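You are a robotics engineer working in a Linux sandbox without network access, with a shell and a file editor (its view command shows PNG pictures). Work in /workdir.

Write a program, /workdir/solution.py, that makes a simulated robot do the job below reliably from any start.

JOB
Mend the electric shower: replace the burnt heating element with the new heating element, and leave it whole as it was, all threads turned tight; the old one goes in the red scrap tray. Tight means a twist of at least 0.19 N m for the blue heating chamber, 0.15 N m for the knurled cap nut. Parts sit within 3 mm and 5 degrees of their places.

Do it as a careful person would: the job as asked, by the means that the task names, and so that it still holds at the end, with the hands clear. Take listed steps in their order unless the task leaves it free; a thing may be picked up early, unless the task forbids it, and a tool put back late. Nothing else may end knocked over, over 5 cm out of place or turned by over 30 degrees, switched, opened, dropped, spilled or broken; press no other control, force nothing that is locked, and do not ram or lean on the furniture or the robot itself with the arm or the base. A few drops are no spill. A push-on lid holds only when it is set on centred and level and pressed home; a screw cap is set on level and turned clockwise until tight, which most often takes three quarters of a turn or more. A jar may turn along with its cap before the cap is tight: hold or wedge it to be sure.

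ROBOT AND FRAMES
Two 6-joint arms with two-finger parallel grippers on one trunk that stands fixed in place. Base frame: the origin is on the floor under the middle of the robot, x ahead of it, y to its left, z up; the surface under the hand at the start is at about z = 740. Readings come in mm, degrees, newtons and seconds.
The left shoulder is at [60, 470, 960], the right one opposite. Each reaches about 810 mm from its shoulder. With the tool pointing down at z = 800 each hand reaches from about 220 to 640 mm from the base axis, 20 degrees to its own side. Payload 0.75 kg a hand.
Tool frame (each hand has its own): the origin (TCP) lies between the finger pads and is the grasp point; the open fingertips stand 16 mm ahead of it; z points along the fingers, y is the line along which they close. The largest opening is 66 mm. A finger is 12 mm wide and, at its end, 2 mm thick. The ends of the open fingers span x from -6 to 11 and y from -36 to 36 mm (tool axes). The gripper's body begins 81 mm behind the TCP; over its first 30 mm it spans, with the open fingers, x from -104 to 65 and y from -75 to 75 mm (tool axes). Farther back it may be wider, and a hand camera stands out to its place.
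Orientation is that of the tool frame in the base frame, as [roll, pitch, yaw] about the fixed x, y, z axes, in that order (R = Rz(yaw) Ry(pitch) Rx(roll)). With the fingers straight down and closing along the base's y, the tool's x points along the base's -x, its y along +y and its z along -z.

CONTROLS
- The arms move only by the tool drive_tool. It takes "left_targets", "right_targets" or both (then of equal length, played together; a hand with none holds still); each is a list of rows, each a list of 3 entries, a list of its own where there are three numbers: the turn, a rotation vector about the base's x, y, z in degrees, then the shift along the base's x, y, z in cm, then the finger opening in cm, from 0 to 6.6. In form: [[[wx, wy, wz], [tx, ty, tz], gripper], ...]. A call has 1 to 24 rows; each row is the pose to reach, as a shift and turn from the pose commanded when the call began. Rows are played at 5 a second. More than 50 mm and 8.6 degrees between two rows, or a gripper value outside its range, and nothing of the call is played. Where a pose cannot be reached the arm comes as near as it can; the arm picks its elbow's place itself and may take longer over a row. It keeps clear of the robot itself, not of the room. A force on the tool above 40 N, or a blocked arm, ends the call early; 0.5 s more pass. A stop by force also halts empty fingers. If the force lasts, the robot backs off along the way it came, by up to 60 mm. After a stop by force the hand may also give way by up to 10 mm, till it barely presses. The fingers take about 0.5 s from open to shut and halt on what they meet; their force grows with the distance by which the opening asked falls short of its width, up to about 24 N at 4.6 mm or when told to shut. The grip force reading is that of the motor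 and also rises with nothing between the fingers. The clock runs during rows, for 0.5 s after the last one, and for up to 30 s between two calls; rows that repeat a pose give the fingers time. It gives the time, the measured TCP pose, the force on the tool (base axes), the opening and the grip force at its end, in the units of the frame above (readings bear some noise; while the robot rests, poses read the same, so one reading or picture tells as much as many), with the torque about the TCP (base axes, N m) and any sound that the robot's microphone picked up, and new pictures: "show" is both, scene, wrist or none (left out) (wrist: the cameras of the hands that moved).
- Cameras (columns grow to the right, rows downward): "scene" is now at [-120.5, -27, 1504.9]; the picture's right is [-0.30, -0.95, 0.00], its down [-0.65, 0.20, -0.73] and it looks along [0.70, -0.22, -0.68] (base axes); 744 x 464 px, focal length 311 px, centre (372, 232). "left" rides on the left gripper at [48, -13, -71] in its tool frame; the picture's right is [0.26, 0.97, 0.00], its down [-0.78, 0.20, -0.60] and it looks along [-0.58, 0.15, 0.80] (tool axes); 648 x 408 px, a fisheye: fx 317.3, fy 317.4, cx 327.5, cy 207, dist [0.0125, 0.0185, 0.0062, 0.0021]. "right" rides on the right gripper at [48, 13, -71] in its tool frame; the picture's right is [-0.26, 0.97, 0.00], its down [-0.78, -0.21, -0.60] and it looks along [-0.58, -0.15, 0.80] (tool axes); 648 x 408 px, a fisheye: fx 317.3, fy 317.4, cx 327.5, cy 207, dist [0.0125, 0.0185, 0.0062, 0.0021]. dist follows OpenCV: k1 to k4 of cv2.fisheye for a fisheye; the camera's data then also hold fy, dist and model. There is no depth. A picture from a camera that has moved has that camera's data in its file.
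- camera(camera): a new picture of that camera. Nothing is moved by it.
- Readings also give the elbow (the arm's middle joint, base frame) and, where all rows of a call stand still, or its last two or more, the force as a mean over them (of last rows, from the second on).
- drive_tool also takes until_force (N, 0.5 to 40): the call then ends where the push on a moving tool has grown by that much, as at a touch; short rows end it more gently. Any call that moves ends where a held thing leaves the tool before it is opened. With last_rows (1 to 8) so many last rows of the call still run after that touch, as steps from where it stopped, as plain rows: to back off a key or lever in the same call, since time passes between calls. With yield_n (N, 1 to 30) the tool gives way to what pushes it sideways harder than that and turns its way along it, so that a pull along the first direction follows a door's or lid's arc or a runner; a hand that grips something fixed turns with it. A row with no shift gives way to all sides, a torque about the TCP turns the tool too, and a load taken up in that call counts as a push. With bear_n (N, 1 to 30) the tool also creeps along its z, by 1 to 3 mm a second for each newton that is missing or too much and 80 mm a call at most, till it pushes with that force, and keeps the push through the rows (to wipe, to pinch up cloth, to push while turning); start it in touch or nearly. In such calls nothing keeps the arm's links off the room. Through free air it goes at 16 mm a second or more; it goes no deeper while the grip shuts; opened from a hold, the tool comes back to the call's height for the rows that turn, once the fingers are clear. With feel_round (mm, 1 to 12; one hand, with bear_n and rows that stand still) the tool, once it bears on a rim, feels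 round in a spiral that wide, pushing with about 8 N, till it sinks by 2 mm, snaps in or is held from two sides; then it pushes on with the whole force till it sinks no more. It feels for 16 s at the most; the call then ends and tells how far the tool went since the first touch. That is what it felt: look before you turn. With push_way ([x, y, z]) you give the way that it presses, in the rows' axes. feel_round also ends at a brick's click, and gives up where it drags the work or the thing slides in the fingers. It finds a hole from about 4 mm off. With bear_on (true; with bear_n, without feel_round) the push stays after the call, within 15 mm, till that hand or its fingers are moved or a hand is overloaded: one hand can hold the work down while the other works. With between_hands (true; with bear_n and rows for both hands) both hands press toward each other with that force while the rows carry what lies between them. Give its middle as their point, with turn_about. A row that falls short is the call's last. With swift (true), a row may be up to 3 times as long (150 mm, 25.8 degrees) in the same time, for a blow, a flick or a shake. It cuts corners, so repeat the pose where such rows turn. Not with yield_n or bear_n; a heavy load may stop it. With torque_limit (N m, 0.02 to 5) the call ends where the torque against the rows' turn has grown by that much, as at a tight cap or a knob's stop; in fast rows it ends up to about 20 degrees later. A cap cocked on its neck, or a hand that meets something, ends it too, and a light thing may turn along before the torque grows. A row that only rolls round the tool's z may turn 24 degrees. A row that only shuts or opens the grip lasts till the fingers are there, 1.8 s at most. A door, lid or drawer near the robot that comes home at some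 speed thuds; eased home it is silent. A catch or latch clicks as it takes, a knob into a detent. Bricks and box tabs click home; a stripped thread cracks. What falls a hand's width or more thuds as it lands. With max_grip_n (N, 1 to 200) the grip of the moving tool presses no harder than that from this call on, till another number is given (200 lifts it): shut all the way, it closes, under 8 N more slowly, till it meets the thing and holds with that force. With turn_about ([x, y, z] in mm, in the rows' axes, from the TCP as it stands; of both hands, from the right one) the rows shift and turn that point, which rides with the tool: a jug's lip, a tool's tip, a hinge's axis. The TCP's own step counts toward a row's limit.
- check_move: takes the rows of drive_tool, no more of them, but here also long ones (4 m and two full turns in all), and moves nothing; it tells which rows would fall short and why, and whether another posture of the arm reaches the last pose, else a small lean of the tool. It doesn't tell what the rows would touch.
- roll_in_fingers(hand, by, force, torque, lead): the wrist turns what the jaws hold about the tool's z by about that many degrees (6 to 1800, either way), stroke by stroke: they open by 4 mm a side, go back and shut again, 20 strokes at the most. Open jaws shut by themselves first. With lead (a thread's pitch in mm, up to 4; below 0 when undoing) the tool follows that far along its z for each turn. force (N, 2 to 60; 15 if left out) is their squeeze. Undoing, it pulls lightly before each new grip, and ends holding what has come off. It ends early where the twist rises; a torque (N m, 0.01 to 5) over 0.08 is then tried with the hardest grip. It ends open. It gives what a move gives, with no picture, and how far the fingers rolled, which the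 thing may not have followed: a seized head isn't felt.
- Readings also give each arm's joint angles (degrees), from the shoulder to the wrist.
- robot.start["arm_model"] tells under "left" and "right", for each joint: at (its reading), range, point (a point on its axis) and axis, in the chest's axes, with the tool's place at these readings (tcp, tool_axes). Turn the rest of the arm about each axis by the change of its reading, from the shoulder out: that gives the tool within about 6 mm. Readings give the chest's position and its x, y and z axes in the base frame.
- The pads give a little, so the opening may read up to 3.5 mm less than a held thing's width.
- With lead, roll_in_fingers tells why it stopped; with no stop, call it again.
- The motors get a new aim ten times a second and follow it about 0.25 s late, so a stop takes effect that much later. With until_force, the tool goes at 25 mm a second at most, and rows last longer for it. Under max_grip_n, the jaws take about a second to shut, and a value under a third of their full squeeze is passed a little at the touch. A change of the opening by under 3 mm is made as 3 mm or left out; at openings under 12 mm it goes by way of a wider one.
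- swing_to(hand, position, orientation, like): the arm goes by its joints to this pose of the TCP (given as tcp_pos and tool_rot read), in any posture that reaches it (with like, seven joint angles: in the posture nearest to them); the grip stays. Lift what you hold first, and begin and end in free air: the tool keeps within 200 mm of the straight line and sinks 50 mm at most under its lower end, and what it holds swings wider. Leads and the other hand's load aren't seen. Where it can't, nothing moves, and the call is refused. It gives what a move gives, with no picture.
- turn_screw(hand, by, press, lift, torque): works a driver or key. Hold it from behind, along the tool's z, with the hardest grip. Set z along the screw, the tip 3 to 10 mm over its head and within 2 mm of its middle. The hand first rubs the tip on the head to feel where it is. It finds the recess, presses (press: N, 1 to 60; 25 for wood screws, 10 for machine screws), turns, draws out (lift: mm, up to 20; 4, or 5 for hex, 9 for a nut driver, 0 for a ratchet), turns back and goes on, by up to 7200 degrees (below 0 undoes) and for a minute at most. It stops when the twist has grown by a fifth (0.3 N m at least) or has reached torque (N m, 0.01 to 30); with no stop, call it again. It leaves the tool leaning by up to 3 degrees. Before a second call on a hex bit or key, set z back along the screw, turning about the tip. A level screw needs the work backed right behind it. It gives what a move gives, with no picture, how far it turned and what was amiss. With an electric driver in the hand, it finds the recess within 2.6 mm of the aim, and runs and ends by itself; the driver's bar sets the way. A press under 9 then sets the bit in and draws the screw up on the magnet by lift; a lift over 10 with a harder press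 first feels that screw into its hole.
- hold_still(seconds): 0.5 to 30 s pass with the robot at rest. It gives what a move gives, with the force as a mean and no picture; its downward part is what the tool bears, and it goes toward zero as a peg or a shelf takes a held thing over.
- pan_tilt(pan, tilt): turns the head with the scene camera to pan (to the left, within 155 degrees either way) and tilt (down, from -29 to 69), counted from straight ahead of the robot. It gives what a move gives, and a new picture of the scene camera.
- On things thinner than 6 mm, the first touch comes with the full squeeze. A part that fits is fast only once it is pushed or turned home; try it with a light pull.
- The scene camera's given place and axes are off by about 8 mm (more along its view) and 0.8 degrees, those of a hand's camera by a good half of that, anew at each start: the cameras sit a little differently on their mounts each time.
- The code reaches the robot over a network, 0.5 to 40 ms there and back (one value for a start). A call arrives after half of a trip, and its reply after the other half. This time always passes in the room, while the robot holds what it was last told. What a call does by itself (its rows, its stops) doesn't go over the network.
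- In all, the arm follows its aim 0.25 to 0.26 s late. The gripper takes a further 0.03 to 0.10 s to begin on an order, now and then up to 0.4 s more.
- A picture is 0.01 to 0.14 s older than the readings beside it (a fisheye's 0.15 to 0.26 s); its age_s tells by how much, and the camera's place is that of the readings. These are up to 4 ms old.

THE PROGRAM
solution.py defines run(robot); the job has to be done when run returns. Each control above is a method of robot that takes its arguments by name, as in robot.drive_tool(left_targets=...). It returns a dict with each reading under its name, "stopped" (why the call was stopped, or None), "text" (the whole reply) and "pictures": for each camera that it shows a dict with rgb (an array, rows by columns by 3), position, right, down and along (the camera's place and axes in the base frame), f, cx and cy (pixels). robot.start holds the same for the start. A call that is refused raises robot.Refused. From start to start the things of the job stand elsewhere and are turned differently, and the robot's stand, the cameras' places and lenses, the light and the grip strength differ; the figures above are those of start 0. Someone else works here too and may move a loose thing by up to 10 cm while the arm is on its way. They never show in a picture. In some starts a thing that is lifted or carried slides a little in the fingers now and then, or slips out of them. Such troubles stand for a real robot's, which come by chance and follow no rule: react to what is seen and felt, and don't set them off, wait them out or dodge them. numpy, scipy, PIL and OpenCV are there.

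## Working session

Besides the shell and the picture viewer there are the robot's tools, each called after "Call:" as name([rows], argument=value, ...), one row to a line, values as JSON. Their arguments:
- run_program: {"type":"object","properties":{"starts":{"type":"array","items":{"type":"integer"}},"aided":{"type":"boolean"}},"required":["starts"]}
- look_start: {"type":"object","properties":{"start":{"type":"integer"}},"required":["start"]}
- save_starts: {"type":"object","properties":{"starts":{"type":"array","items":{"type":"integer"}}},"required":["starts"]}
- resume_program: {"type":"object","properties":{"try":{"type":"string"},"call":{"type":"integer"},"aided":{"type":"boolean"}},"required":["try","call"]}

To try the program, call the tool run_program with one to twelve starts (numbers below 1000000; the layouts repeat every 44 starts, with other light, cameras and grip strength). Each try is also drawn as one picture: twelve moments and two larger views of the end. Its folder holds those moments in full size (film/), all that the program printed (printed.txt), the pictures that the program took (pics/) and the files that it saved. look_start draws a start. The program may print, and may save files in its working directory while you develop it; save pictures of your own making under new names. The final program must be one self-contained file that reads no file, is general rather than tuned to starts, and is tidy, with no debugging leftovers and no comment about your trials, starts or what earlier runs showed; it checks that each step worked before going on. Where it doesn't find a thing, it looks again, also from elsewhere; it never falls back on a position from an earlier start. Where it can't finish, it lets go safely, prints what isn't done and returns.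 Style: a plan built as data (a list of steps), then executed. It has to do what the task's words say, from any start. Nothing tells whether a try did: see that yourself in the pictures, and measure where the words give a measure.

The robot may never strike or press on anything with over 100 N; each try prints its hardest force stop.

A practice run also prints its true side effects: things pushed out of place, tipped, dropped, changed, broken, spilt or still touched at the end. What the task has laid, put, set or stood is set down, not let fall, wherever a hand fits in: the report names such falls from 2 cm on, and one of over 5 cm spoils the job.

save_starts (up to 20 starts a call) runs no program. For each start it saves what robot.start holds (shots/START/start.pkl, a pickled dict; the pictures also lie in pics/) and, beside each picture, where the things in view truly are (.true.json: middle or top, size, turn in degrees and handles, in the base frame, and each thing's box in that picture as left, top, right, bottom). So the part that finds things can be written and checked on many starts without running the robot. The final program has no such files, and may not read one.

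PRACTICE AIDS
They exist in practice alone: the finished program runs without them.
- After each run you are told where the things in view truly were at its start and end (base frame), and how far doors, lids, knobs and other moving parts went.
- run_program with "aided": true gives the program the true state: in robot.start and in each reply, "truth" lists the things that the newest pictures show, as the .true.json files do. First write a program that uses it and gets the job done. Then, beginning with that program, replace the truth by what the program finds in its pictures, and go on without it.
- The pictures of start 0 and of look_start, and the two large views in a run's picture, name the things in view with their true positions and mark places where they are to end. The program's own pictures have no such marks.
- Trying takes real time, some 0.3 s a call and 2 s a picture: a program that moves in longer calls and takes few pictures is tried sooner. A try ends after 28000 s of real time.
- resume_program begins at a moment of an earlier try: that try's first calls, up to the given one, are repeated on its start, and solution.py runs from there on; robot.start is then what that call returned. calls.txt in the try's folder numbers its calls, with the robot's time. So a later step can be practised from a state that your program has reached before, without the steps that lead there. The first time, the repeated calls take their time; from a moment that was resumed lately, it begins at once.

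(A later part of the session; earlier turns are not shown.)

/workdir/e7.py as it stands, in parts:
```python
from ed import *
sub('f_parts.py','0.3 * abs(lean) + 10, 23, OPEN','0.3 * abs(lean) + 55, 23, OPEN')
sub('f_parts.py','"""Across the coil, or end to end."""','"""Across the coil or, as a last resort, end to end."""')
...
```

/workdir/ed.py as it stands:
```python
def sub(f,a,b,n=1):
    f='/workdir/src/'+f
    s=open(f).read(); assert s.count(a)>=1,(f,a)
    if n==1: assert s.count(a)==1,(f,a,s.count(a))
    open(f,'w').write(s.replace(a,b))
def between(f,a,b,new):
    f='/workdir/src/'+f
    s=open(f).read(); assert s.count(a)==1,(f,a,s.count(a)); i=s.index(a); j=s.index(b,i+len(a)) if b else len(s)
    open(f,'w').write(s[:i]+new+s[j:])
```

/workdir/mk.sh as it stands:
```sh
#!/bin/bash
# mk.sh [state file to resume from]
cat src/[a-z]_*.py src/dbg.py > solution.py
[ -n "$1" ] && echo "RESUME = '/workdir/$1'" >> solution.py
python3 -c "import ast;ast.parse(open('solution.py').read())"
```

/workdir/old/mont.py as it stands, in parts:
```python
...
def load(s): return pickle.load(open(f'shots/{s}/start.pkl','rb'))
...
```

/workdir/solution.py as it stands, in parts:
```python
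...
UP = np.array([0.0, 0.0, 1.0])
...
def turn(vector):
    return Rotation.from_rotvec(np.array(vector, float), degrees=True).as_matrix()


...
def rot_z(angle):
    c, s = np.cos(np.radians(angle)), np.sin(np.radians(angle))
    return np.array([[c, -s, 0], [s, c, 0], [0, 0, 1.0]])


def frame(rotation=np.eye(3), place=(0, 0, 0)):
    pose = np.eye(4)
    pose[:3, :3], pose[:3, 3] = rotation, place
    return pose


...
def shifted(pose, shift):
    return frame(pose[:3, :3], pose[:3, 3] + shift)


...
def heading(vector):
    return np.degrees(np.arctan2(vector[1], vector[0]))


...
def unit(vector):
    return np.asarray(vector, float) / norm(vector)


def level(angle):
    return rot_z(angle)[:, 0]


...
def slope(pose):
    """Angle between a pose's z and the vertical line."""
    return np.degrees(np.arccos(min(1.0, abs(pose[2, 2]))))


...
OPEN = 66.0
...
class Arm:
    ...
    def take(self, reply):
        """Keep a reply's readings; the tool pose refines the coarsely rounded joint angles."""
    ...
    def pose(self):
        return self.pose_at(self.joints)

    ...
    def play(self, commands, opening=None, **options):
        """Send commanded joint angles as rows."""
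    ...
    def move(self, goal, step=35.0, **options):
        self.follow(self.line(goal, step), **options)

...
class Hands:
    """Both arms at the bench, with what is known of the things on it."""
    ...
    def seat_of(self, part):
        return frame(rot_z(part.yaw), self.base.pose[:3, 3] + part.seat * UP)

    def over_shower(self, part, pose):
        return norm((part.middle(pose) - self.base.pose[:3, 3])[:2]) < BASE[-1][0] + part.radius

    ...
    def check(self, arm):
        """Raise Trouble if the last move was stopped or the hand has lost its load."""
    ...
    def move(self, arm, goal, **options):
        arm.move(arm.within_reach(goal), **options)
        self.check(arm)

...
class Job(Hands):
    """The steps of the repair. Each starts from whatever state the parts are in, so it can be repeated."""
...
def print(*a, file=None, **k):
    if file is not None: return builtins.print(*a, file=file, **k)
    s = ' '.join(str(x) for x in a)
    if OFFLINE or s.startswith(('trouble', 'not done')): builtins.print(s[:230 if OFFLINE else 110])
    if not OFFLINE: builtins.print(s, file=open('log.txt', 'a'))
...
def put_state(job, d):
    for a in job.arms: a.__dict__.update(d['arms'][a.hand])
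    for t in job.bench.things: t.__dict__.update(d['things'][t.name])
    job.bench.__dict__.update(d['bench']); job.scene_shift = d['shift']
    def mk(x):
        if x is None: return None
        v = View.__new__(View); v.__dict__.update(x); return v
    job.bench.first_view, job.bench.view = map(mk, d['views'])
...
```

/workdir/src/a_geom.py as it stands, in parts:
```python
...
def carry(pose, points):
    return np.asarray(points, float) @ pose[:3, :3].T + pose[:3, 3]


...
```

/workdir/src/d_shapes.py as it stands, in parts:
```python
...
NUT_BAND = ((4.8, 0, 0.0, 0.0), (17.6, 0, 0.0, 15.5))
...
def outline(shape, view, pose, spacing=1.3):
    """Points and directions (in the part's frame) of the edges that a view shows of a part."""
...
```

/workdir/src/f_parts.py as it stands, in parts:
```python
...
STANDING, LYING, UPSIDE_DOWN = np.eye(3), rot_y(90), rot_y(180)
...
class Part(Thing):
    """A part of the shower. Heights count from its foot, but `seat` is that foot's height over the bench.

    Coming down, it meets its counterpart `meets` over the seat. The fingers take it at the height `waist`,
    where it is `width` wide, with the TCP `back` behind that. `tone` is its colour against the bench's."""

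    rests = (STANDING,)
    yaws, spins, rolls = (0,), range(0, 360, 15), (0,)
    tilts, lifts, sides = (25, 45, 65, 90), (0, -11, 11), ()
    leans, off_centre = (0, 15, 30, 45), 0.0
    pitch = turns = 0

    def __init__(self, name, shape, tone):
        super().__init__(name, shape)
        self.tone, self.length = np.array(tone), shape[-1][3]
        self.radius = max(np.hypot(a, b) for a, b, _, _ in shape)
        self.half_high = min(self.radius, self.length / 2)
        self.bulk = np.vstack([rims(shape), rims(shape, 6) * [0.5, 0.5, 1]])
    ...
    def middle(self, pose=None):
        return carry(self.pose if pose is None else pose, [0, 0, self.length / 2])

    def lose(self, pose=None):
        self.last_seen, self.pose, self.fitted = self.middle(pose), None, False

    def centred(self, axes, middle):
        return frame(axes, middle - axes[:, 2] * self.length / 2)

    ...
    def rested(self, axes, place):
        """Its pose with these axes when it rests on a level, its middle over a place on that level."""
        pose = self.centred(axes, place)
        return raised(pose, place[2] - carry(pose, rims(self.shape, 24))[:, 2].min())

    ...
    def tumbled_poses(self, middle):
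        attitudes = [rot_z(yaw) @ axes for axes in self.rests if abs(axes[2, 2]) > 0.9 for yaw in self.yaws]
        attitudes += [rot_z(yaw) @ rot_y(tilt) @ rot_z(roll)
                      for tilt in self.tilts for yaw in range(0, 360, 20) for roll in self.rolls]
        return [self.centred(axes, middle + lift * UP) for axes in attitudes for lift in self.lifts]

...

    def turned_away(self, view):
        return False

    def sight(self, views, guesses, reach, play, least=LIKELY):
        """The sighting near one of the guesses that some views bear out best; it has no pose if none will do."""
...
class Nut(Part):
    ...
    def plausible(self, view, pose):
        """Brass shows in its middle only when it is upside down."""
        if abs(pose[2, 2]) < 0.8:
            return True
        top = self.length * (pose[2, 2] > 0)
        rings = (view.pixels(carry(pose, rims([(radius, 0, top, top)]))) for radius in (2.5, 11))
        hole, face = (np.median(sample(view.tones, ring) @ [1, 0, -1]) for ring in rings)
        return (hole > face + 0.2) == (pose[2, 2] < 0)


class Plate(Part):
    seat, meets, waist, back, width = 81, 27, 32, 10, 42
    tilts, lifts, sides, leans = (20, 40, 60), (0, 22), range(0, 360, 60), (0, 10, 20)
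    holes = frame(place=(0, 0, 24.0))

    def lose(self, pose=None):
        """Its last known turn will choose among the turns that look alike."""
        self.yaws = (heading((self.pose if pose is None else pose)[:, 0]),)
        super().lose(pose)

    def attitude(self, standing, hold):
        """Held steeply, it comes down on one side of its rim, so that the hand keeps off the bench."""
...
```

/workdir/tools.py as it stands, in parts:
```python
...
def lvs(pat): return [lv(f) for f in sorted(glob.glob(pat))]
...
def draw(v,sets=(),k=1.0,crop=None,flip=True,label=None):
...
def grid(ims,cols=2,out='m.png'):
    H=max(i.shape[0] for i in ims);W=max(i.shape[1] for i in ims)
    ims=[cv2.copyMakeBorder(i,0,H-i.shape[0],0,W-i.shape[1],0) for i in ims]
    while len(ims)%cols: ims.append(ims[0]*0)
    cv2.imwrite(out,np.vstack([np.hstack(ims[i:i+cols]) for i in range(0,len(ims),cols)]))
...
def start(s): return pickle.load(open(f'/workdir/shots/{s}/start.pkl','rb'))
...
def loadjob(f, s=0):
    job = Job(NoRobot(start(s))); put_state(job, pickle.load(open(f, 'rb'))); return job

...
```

View /workdir/runs/038_start8101/film.png

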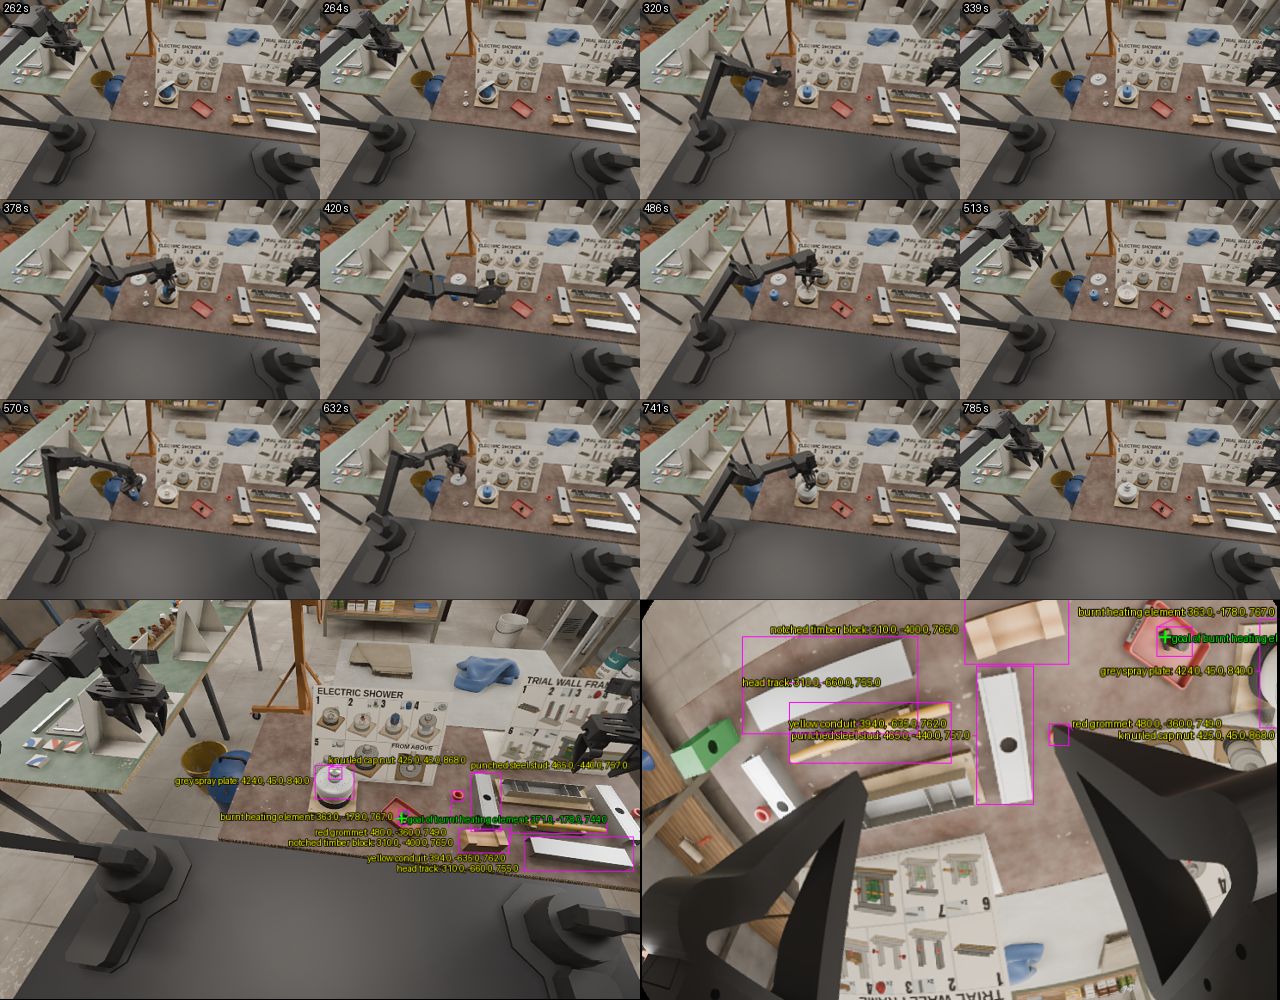

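```bash
cd /workdir && python3 - <<'E'
from ed import *
sub('f_parts.py','''    tilts, lifts, sides, leans = (20, 40, 60), (0, 22), range(0, 360, 60), (0, 10, 20)
''','''    sides, leans = range(0, 360, 60), (0, 10, 20)
''')
sub('f_parts.py','''    tilts, lifts, sides = (25, 45, 65, 90), (0, -11, 11), ()
''','''    tilts, sides = (25, 45, 65, 90), ()
''')
sub('f_parts.py','''for axes in attitudes for lift in self.lifts]''','''for axes in attitudes for lift in (0, -11, 11)]''')
sub('f_parts.py','''        self.yaws = (heading((self.pose if pose is None else pose)[:, 0]),)
        super().lose(pose)
''','''        axes = self.pose if pose is None else pose
        self.yaws = (heading([axes[0, 0] + axes[1, 1], axes[1, 0] - axes[0, 1]]),)
        super().lose(pose)

    def tumbled_poses(self, middle):
        tips = [STANDING] + [turn(tilt * level(way)) for tilt in (20, 40, 60) for way in range(0, 360, 20)]
        return [self.centred(tip @ rot_z(self.yaws[0]), middle + lift * UP) for tip in tips for lift in (0, 22)]
''')
E
grep -n camera runs/035_start10129/calls.txt | tail -16 | tr '\n' ';'
cat > h10129.py <<'E'
def resume(job, robot):
    put_state(job, pickle.load(open('/workdir/runs/035_start10129/rebuilt.pkl', 'rb')))
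    for a in job.arms: a.take(robot.start); a.command = a.at_ease; a.opening = min(a.width, 66.0)
    job.burnt.fitted = False; job.burnt.pose = frame(rot_z(-91), (363, -198, 744.))
    job.new.pose = job.seat_of(job.new); job.new.fitted = True
    job.nut.lose(frame(place=(400, 200, 800.)))
    return 12
E
./mk.sh && cat h10129.py >> solution.py
```

```text
422:422 674.2 s camera;436:436 694.8 s camera;440:440 701.1 s camera;443:443 704.0 s camera;454:454 720.5 s camera;458:458 726.4 s camera;462:462 732.4 s camera;465:465 737.6 s camera;469:469 743.6 s camera;472:472 748.7 s camera;476:476 754.8 s camera;479:479 760.0 s camera;483:483 765.9 s camera;487:487 772.0 s camera;491:491 777.9 s camera;494:494 783.1 s camera;
```

Call:
resume_program(try="035_start10129", call=453)

```text
start 10129: the program ran to its end; ended at 1125 s after 92 calls; force stops 0; side effects: none; picture: runs/039_start10129/film.png
truly, at the start (base frame, mm): grey spray plate middle [425.0, 45.0, 840.0], turned -90.0 degrees; new heating element middle [559.0, -58.0, 749.0], turned 17.0 degrees; knurled cap nut middle [425.0, 45.0, 868.0], turned -90.0 degrees; scrap top [368.0, -206.0, 744.0], turned -64.0 degrees; red scrap tray middle [368.0, -206.0, 752.0], turned -64.0 degrees; notched timber block middle [310.0, -400.0, 765.0], turned -86.0 degrees; red grommet middle [480.0, -360.0, 749.0], turned -90.0 degrees; leaflet middle [713.0, -39.0, 873.0], turned -86.0 degrees; punched steel stud middle [465.0, -440.0, 757.0], turned -3.0 degrees
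truly, at the end (base frame, mm): grey spray plate middle [426.0, 45.0, 840.0], turned -106.0 degrees; knurled cap nut middle [409.0, 274.0, 750.0], turned -39.0 degrees; burnt heating element middle [361.0, -204.0, 767.0], turned 179.0 degrees; scrap top [368.0, -206.0, 744.0], turned -64.0 degrees; notched timber block middle [310.0, -400.0, 765.0], turned -86.0 degrees; punched steel stud middle [465.0, -440.0, 757.0], turned -3.0 degrees; yellow conduit middle [394.0, -635.0, 762.0], turned -90.0 degrees; head track middle [310.0, -660.0, 755.0], turned -92.0 degrees; red grommet middle [480.0, -360.0, 749.0], turned -90.0 degrees; red scrap tray middle [368.0, -206.0, 752.0], turned -64.0 degrees
trouble (screw on the cap nut): the cap nut is not where it was
trouble (screw on the cap nut): the cap nut is not where it was
trouble (screw on the cap nut): the cap nut is not where it was
trouble (screw on the cap nut): the cap nut is not where it was
trouble (screw on the cap nut): the cap nut is not where it was
trouble (screw on the cap nut): the cap nut is not where it was
trouble (screw on the cap nut): the cap nut is not where it was
trouble (screw on the cap nut): the cap nut is not where it was
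not done: screw on the cap nut; take the hands clear
```

```bash
cd /workdir && head -24 runs/039_start10129/log.txt | cut -c1-220; cat > t45.py <<'E'
from tools import *
vs=[v for v in lvs('runs/039_start10129/v00[1-7]*') if v.dist is not None]
job=loadjob('runs/035_start10129/rebuilt.pkl',10129); nut=job.nut
P=nut.rested(UPSIDE_DOWN,np.array([412,280,740.]))
grid([draw(v,[carry(P,outline(NUT_BAND,v,P)[0])],k=1.0) for v in vs[:4]],2)
E
python3 t45.py
```

```text
=== 12 screw on the cap nut: call 0 t=None cpu=1
   [v001]
tray 0.77 [ 370. -202.] 25.000000000000004
patches [(array([434., 290.]), 1.53, array([0.46, 0.49, 0.52])), (array([238., 322.]), 2.3, array([-0.31, -0.4 , -0.51])), (array([678., 826.]), 4.95, array([-0.24, -0.22, -0.2 ]))]
   [v002]
   sight cap nut [(0.77, -1.0), (0.37, 0.0), (0.35, 0.0), (0.34, 0.0), (0.34, 0.0)] p[408.49 279.68 758.46] z[-0.  0. -1.] yaw-180.0
   choose cap nut 113.2 ('left', 25, 'p[407.21 274.9  758.44] z[ 0.18  0.68 -0.71] yaw-105.0', 54)
   [v003]
   sight cap nut [] -
trouble (screw on the cap nut): the cap nut is not where it was
   [v004]
tray 0.77 [ 374. -206.] 25.000000000000004
patches [(array([434., 290.]), 1.46, array([0.49, 0.51, 0.54])), (array([226., 322.]), 2.28, array([-0.3 , -0.39, -0.5 ])), (array([674., 780.]), 4.58, array([-0.12, -0.11, -0.16]))]
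   [v005]
   sight cap nut [(0.76, -1.0), (0.35, -0.0), (0.3, -0.0), (0.29, 0.0), (0.28, 0.0)] p[408.78 279.85 758.26] z[ 0.  0. -1.] yaw179.7
   choose cap nut 113.3 ('left', 25, 'p[407.48 275.08 758.24] z[ 0.19  0.68 -0.71] yaw-105.3', 54)
   [v006]
   sight cap nut [] -
trouble (screw on the cap nut): the cap nut is not where it was
   [v007]
tray 0.77 [ 370. -202.] 25.000000000000004
patches [(array([434., 290.]), 1.47, array([0.49, 0.51, 0.54])), (array([236., 322.]), 2.24, array([-0.29, -0.38, -0.5 ])), (array([676., 782.]), 4.42, array([ 0.  ,  0.  , -0.06]))]
   [v008]
   sight cap nut [(0.81, -1.0), (0.35, -0.0), (0.31, -0.0), (0.3, -0.0), (0.3, 0.0)] p[408.58 279.77 758.62] z[ 0.  0. -1.] yaw180.0
```

View /workdir/m.png

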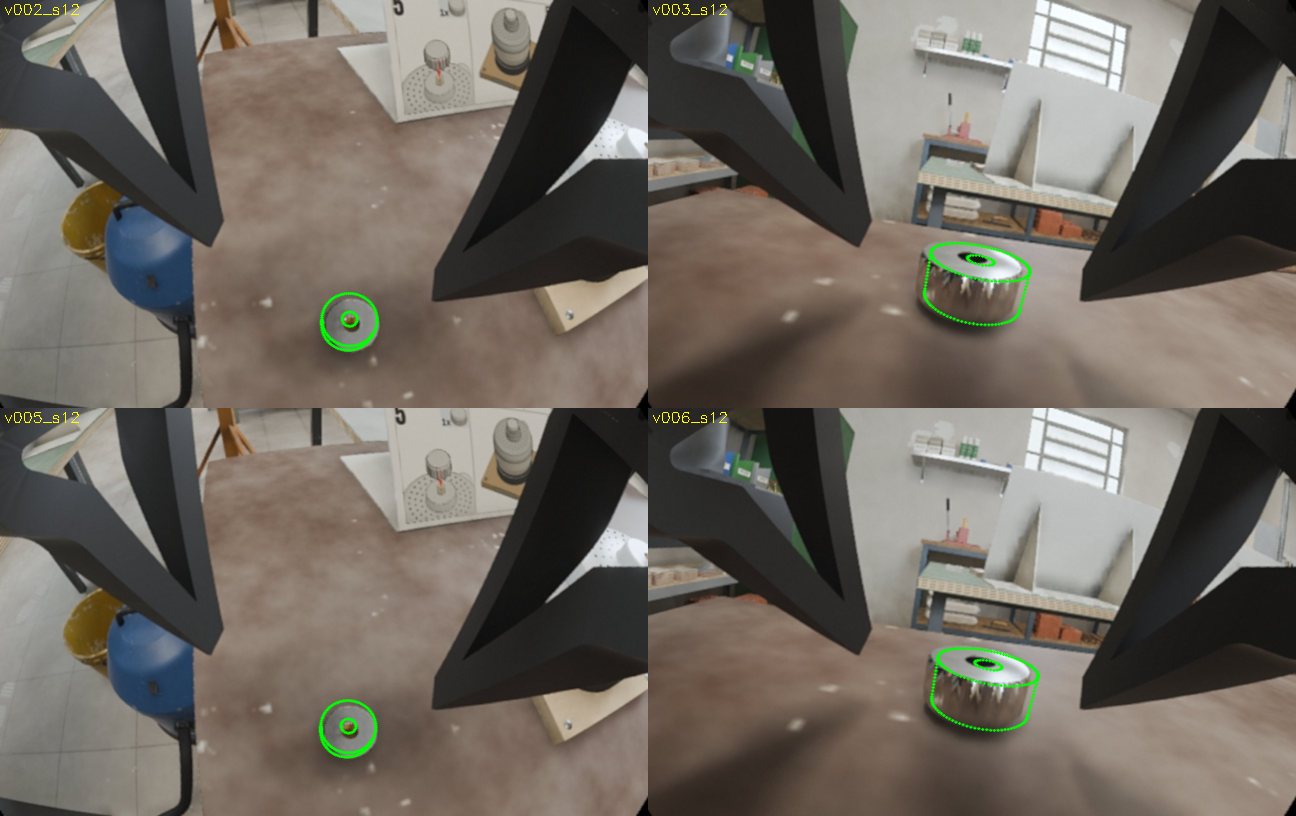

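```bash
cd /workdir && python3 - <<'E'
from ed import *
sub('f_parts.py','''    def turned_away(self, view):
        return False
''','''    def turned_away(self, view):
        """Whether what it is known by cannot be seen from there."""
        return False
''')
sub('f_parts.py','''        return (hole > face + 0.2) == (pose[2, 2] < 0)
''','''        return (hole > face + 0.2) == (pose[2, 2] < 0)

    def turned_away(self, view):
        return self.pose[2, 2] < -0.8 and unit(view.pose[:3, 3] - self.middle())[2] < 0.7
''')
E
./mk.sh && cat h10129.py >> solution.py
```

```text
(no output)
```

Call:
resume_program(try="035_start10129", call=453)

```text
start 10129: the program ran to its end; ended at 1045 s after 148 calls; force stops 0; side effects: none; picture: runs/040_start10129/film.png
truly, at the start (base frame, mm): grey spray plate middle [425.0, 45.0, 840.0], turned -90.0 degrees; new heating element middle [559.0, -58.0, 749.0], turned 17.0 degrees; knurled cap nut middle [425.0, 45.0, 868.0], turned -90.0 degrees; scrap top [368.0, -206.0, 744.0], turned -64.0 degrees; red scrap tray middle [368.0, -206.0, 752.0], turned -64.0 degrees; notched timber block middle [310.0, -400.0, 765.0], turned -86.0 degrees; red grommet middle [480.0, -360.0, 749.0], turned -90.0 degrees; leaflet middle [713.0, -39.0, 873.0], turned -86.0 degrees; punched steel stud middle [465.0, -440.0, 757.0], turned -3.0 degrees
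truly, at the end (base frame, mm): grey spray plate middle [426.0, 45.0, 840.0], turned -106.0 degrees; knurled cap nut middle [425.0, 45.0, 868.0], turned 138.0 degrees; burnt heating element middle [361.0, -204.0, 767.0], turned 179.0 degrees; scrap top [368.0, -206.0, 744.0], turned -64.0 degrees; notched timber block middle [310.0, -400.0, 765.0], turned -86.0 degrees; punched steel stud middle [465.0, -440.0, 757.0], turned -3.0 degrees; yellow conduit middle [394.0, -635.0, 762.0], turned -90.0 degrees; head track middle [310.0, -660.0, 755.0], turned -92.0 degrees; red grommet middle [480.0, -360.0, 749.0], turned -90.0 degrees; red scrap tray middle [368.0, -206.0, 752.0], turned -64.0 degrees
trouble (screw on the cap nut): the cap nut is not where it was
```

```bash
cd /workdir && cat runs/040_start10129/log.txt | cut -c1-220 | head -70
```

```text
=== 12 screw on the cap nut: call 0 t=None cpu=0
   [v001]
tray 0.77 [ 370. -202.] 25.000000000000004
patches [(array([434., 290.]), 1.61, array([0.49, 0.51, 0.54])), (array([228., 322.]), 2.27, array([-0.28, -0.37, -0.49])), (array([678., 826.]), 4.93, array([-0.23, -0.2 , -0.18]))]
   [v002]
   sight cap nut [(0.76, -1.0), (0.33, 0.0), (0.3, -0.0), (0.29, -0.0), (0.27, 0.0)] p[408.53 279.73 758.33] z[ 0.  0. -1.] yaw-179.9
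   choose cap nut 113.3 ('left', 25, 'p[407.26 274.97 758.32] z[ 0.18  0.68 -0.71] yaw-104.9', 54)
   [v003]
   sight cap nut [] -
   gripped [-0.51  0.29  0.26] t=767.9 left p[406.76 275.26 758.58] tilt[10.33 39.04] F[-0.4  0.4  0.1] T[0.04 0.01 0.03] w35.0 
   [v004]
   sight cap nut [(0.37, 0.01)] p[392.33 224.26 787.94] z[-0.76 -0.65  0.01] yaw130.1
   sight cap nut [(0.69, 0.22), (0.65, 0.21), (0.63, -0.01), (0.61, 0.16), (0.59, 0.22)] p[387.21 223.9  779.09] z[-0.76 -0.61  0.22] yaw125.6
   hold changed by [ -4.71  -0.86 -10.21  -8.25   9.82  -1.08]
   set down [393.59 221.02 773.46] True t=790.4 left p[393.66 219.75 765.11] tilt[-23.38 -20.43] F[-3.2  1.7 11.7] T[0.   0.09 0.  ] w35.0 
   choose cap nut 32.5 ('left', 0, 'p[377.18 208.95 762.8 ] z[ 0.54  0.45 -0.71] yaw40.0', 54)
   [v005]
   sight cap nut [(0.24, 0.0)] p[379.8  206.2  756.94] z[-0.75 -0.67  0.  ] yaw131.8
trouble (screw on the cap nut): the cap nut is not where it was
   [v006]
tray 0.77 [ 370. -202.] 25.000000000000004
patches [(array([384., 206.]), 0.65, array([0.23, 0.25, 0.27])), (array([228., 322.]), 2.23, array([-0.28, -0.36, -0.48])), (array([230., 340.]), 2.3, array([-0.31, -0.4 , -0.51]))]
   [v007]
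   sight cap nut [(0.74, -1.0), (0.42, -0.0), (0.32, 0.0), (0.31, 0.0), (0.27, -0.0)] p[370.61 199.38 758.3 ] z[ 0.  0. -1.] yaw180.0
   choose cap nut 112.9 ('left', 25, 'p[375.4  200.67 758.29] z[-0.68 -0.18 -0.71] yaw15.0', 54)
   [v008]
   sight cap nut [] -
   gripped [ 0.6  -0.8   0.13] t=866.9 left p[376.01 199.87 758.42] tilt[-39.06 -10.47] F[0.5 1.5 1.2] T[ 0.01  0.09 -0.02] w34.3 
   [v009]
   sight cap nut [(0.51, -0.01)] p[385.33 190.24 786.1 ] z[ 0.94  0.33 -0.01] yaw111.1
   sight cap nut [(0.77, 0.02), (0.72, 0.03), (0.7, 0.02), (0.61, 0.21), (0.6, 0.03)] p[385.7  189.16 782.98] z[0.94 0.33 0.02] yaw105.7
   hold changed by [-0.38 -0.8  -3.74  0.32 -0.9  -0.2 ]
   set down [387.47 189.58 766.89] True t=892.9 left p[389.21 189.12 764.39] tilt[37.61 13.53] F[-3.2  2.7  7.5] T[ 0.14 -0.08  0.1 ] w34.3 
   choose cap nut 31.5 ('left', 0, 'p[406.18 194.61 762.8 ] z[-0.66 -0.24 -0.71] yaw-160.0', 54)
   [v010]
   sight cap nut [(0.62, -0.0)] p[386.62 188.55 758.16] z[ 0.94  0.34 -0.  ] yaw109.7
   gripped [-0.66 -0.14 -1.01] t=913.3 left p[403.37 194.62 762.1 ] tilt[-38.55 -12.95] F[ 2.2 -1.3 -0.6] T[ 0.    0.01 -0.02] w34.5 
   [v011]
   sight cap nut [(0.78, 1.0)] p[469.32 190.26 768.  ] z[0. 0. 1.] yaw-120.2
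   hold changed by [ 0.26 -0.65 -0.34 -0.64  0.19  0.  ]
   set down [470.48 195.22 758.2 ] True t=926.0 left p[471.64 194.91 758.84] tilt[-27.99 -28.65] F[-4.5  1.6  4.8] T[-0.03  0.06 -0.06] w34.5 
   [v012]
   sight cap nut [(0.84, 1.0)] p[469.84 192.21 740.74] z[-0. -0.  1.] yaw-120.0
   gripped [ 0.43 -0.2  -0.83] t=947.8 left p[470.26 191.99 759.4 ] tilt[-0.45  0.12] F[-0.4  0.2 -0.8] T[ 0.04 -0.1   0.01] w34.1 
   [v013]
   sight cap nut [(0.81, 1.0)] p[425.45  48.65 879.9 ] z[-0.03  0.    1.  ] yaw-116.8
   hold changed by [-0.01 -0.09 -0.02 -0.25 -0.99 -0.01]
   over [427.26  51.02 876.68] t=960.2 left p[426.96  51.26 891.03] tilt[-0.52 -0.05] F[ 3.9 -4.2 -0.4] T[ 0.02 -0.03  0.02] w34.1 
   on 885.7 t=961.5 left p[428.16  50.88 885.38] tilt[ 0.39 -0.16] F[-0.9  1.3  9.8] T[ 0.08  0.29 -0.02] w33.9 
   stroke to -159.4 t=966.5 left p[428.04  50.67 884.01] tilt[0.61 0.51] F[ 1.1 -0.6 11.7] T[-0.02  0.08  0.03] w33.9 
   pulled 1.5 t=967.8 left p[427.03  51.28 885.49] tilt[0.2  0.75] F[  4.5  -4.4 -28.9] T[-0.3   0.02 -0.02] w34.1 
   stroke to -159.6 t=978.5 left p[428.01  50.97 883.74] tilt[0.17 0.23] F[ 1.6 -3.2  2. ] T[-0.09  0.17  0.02] w34.8 
   stroke to -160.0 t=989.0 left p[428.15  50.95 883.3 ] tilt[0.25 0.25] F[ 0.8 -1.1  0.4] T[-0.12 -0.09  0.05] w34.8 
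   stroke to -159.6 t=999.5 left p[427.46  51.27 882.27] tilt[0.   0.13] F[ 2.8 -2.9  1.3] T[-0.03  0.09  0.01] w34.1 
   stroke to -159.5 t=1009.4 left p[427.62  51.1  879.51] tilt[-0.17  0.3 ] F[ 2.7 -2.7 -0.5] T[ 0.05  0.04 -0.05] w35.0 
   stroke to -159.3 t=1021.3 left p[427.31  51.5  877.89] tilt[-0.21  0.36] F[0.3 0.7 1.1] T[ 0.17 -0.09  0.05] w34.1 
   stroke to -97.3 t=1032.4 left p[429.03  51.82 878.53] tilt[-0.12  1.3 ] F[-1.2  2.7  0.1] T[-0.07 -0.14 -0.18] w34.5 stopped in row 10 (left hand): the torque grew by the amount
   tighten -97.4 t=1033.1 left p[429.11  51.85 878.5 ] tilt[-0.27  1.16] F[ 0.6 -0.5  1. ] T[0.24 0.05 0.15] w34.3 
   tighten -99.1 t=1033.9 left p[429.12  51.86 878.47] tilt[-0.48  0.98] F[-0.3  0.7  0. ] T[0.13 0.03 0.3 ] w34.3 
   turns left -0.04480154291444707
   [v014]
   sight cap nut [(0.91, 1.0)] p[427.39  50.89 856.94] z[-0.01 -0.    1.  ] yaw0.0
   seated? [ 0.08 -0.31 -1.06  0.14 -0.46  0.  ]
done: screw on the cap nut
=== 13 take the hands clear: call 146 t=None cpu=193
done: take the hands clear
{'camera': [14, 23.92], 'drive_tool': [134, 473.61]}
```

```bash
cd /workdir && cat > inj2.py <<'E'

# injected plate drops (practice only)
_lift = Hands.lift
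LEFT = [2]
def lift(self, arm):
    _lift(self, arm)
    if arm.load is self.plate and LEFT[0] and self.over_shower(self.plate, arm.pose @ self.plate.hold) and slope(arm.load.hold) < 25 and slope(arm.pose @ self.plate.hold) < 10:
        rng = np.random.default_rng(int(abs(sum(self.robot.start['left_tcp_pos'])) * 10) + LEFT[0])
        LEFT[0] -= 1
        r, way = rng.uniform(8, 60), rng.uniform(0, 360)
        self.move(arm, shifted(arm.pose, r * level(way)), step=10)
        print('trouble INJECT', ((arm.pose @ arm.load.hold)[:3, 3] - self.base.pose[:3, 3]).round())
        arm.play([arm.command] * 4, min(arm.width + 7, OPEN)); arm.play([arm.command] * 4); arm.play([arm.command] * 3, 0)
        self.check(arm)
Hands.lift = lift
STOP = 6
Job.match_the_right_arm = lambda self: None
_aside = Job.set_aside
Job.set_aside = lambda self, part, may_wait=False: None if may_wait else _aside(self, part)
E
./mk.sh && cat inj2.py >> solution.py
```

```text
(no output)
```

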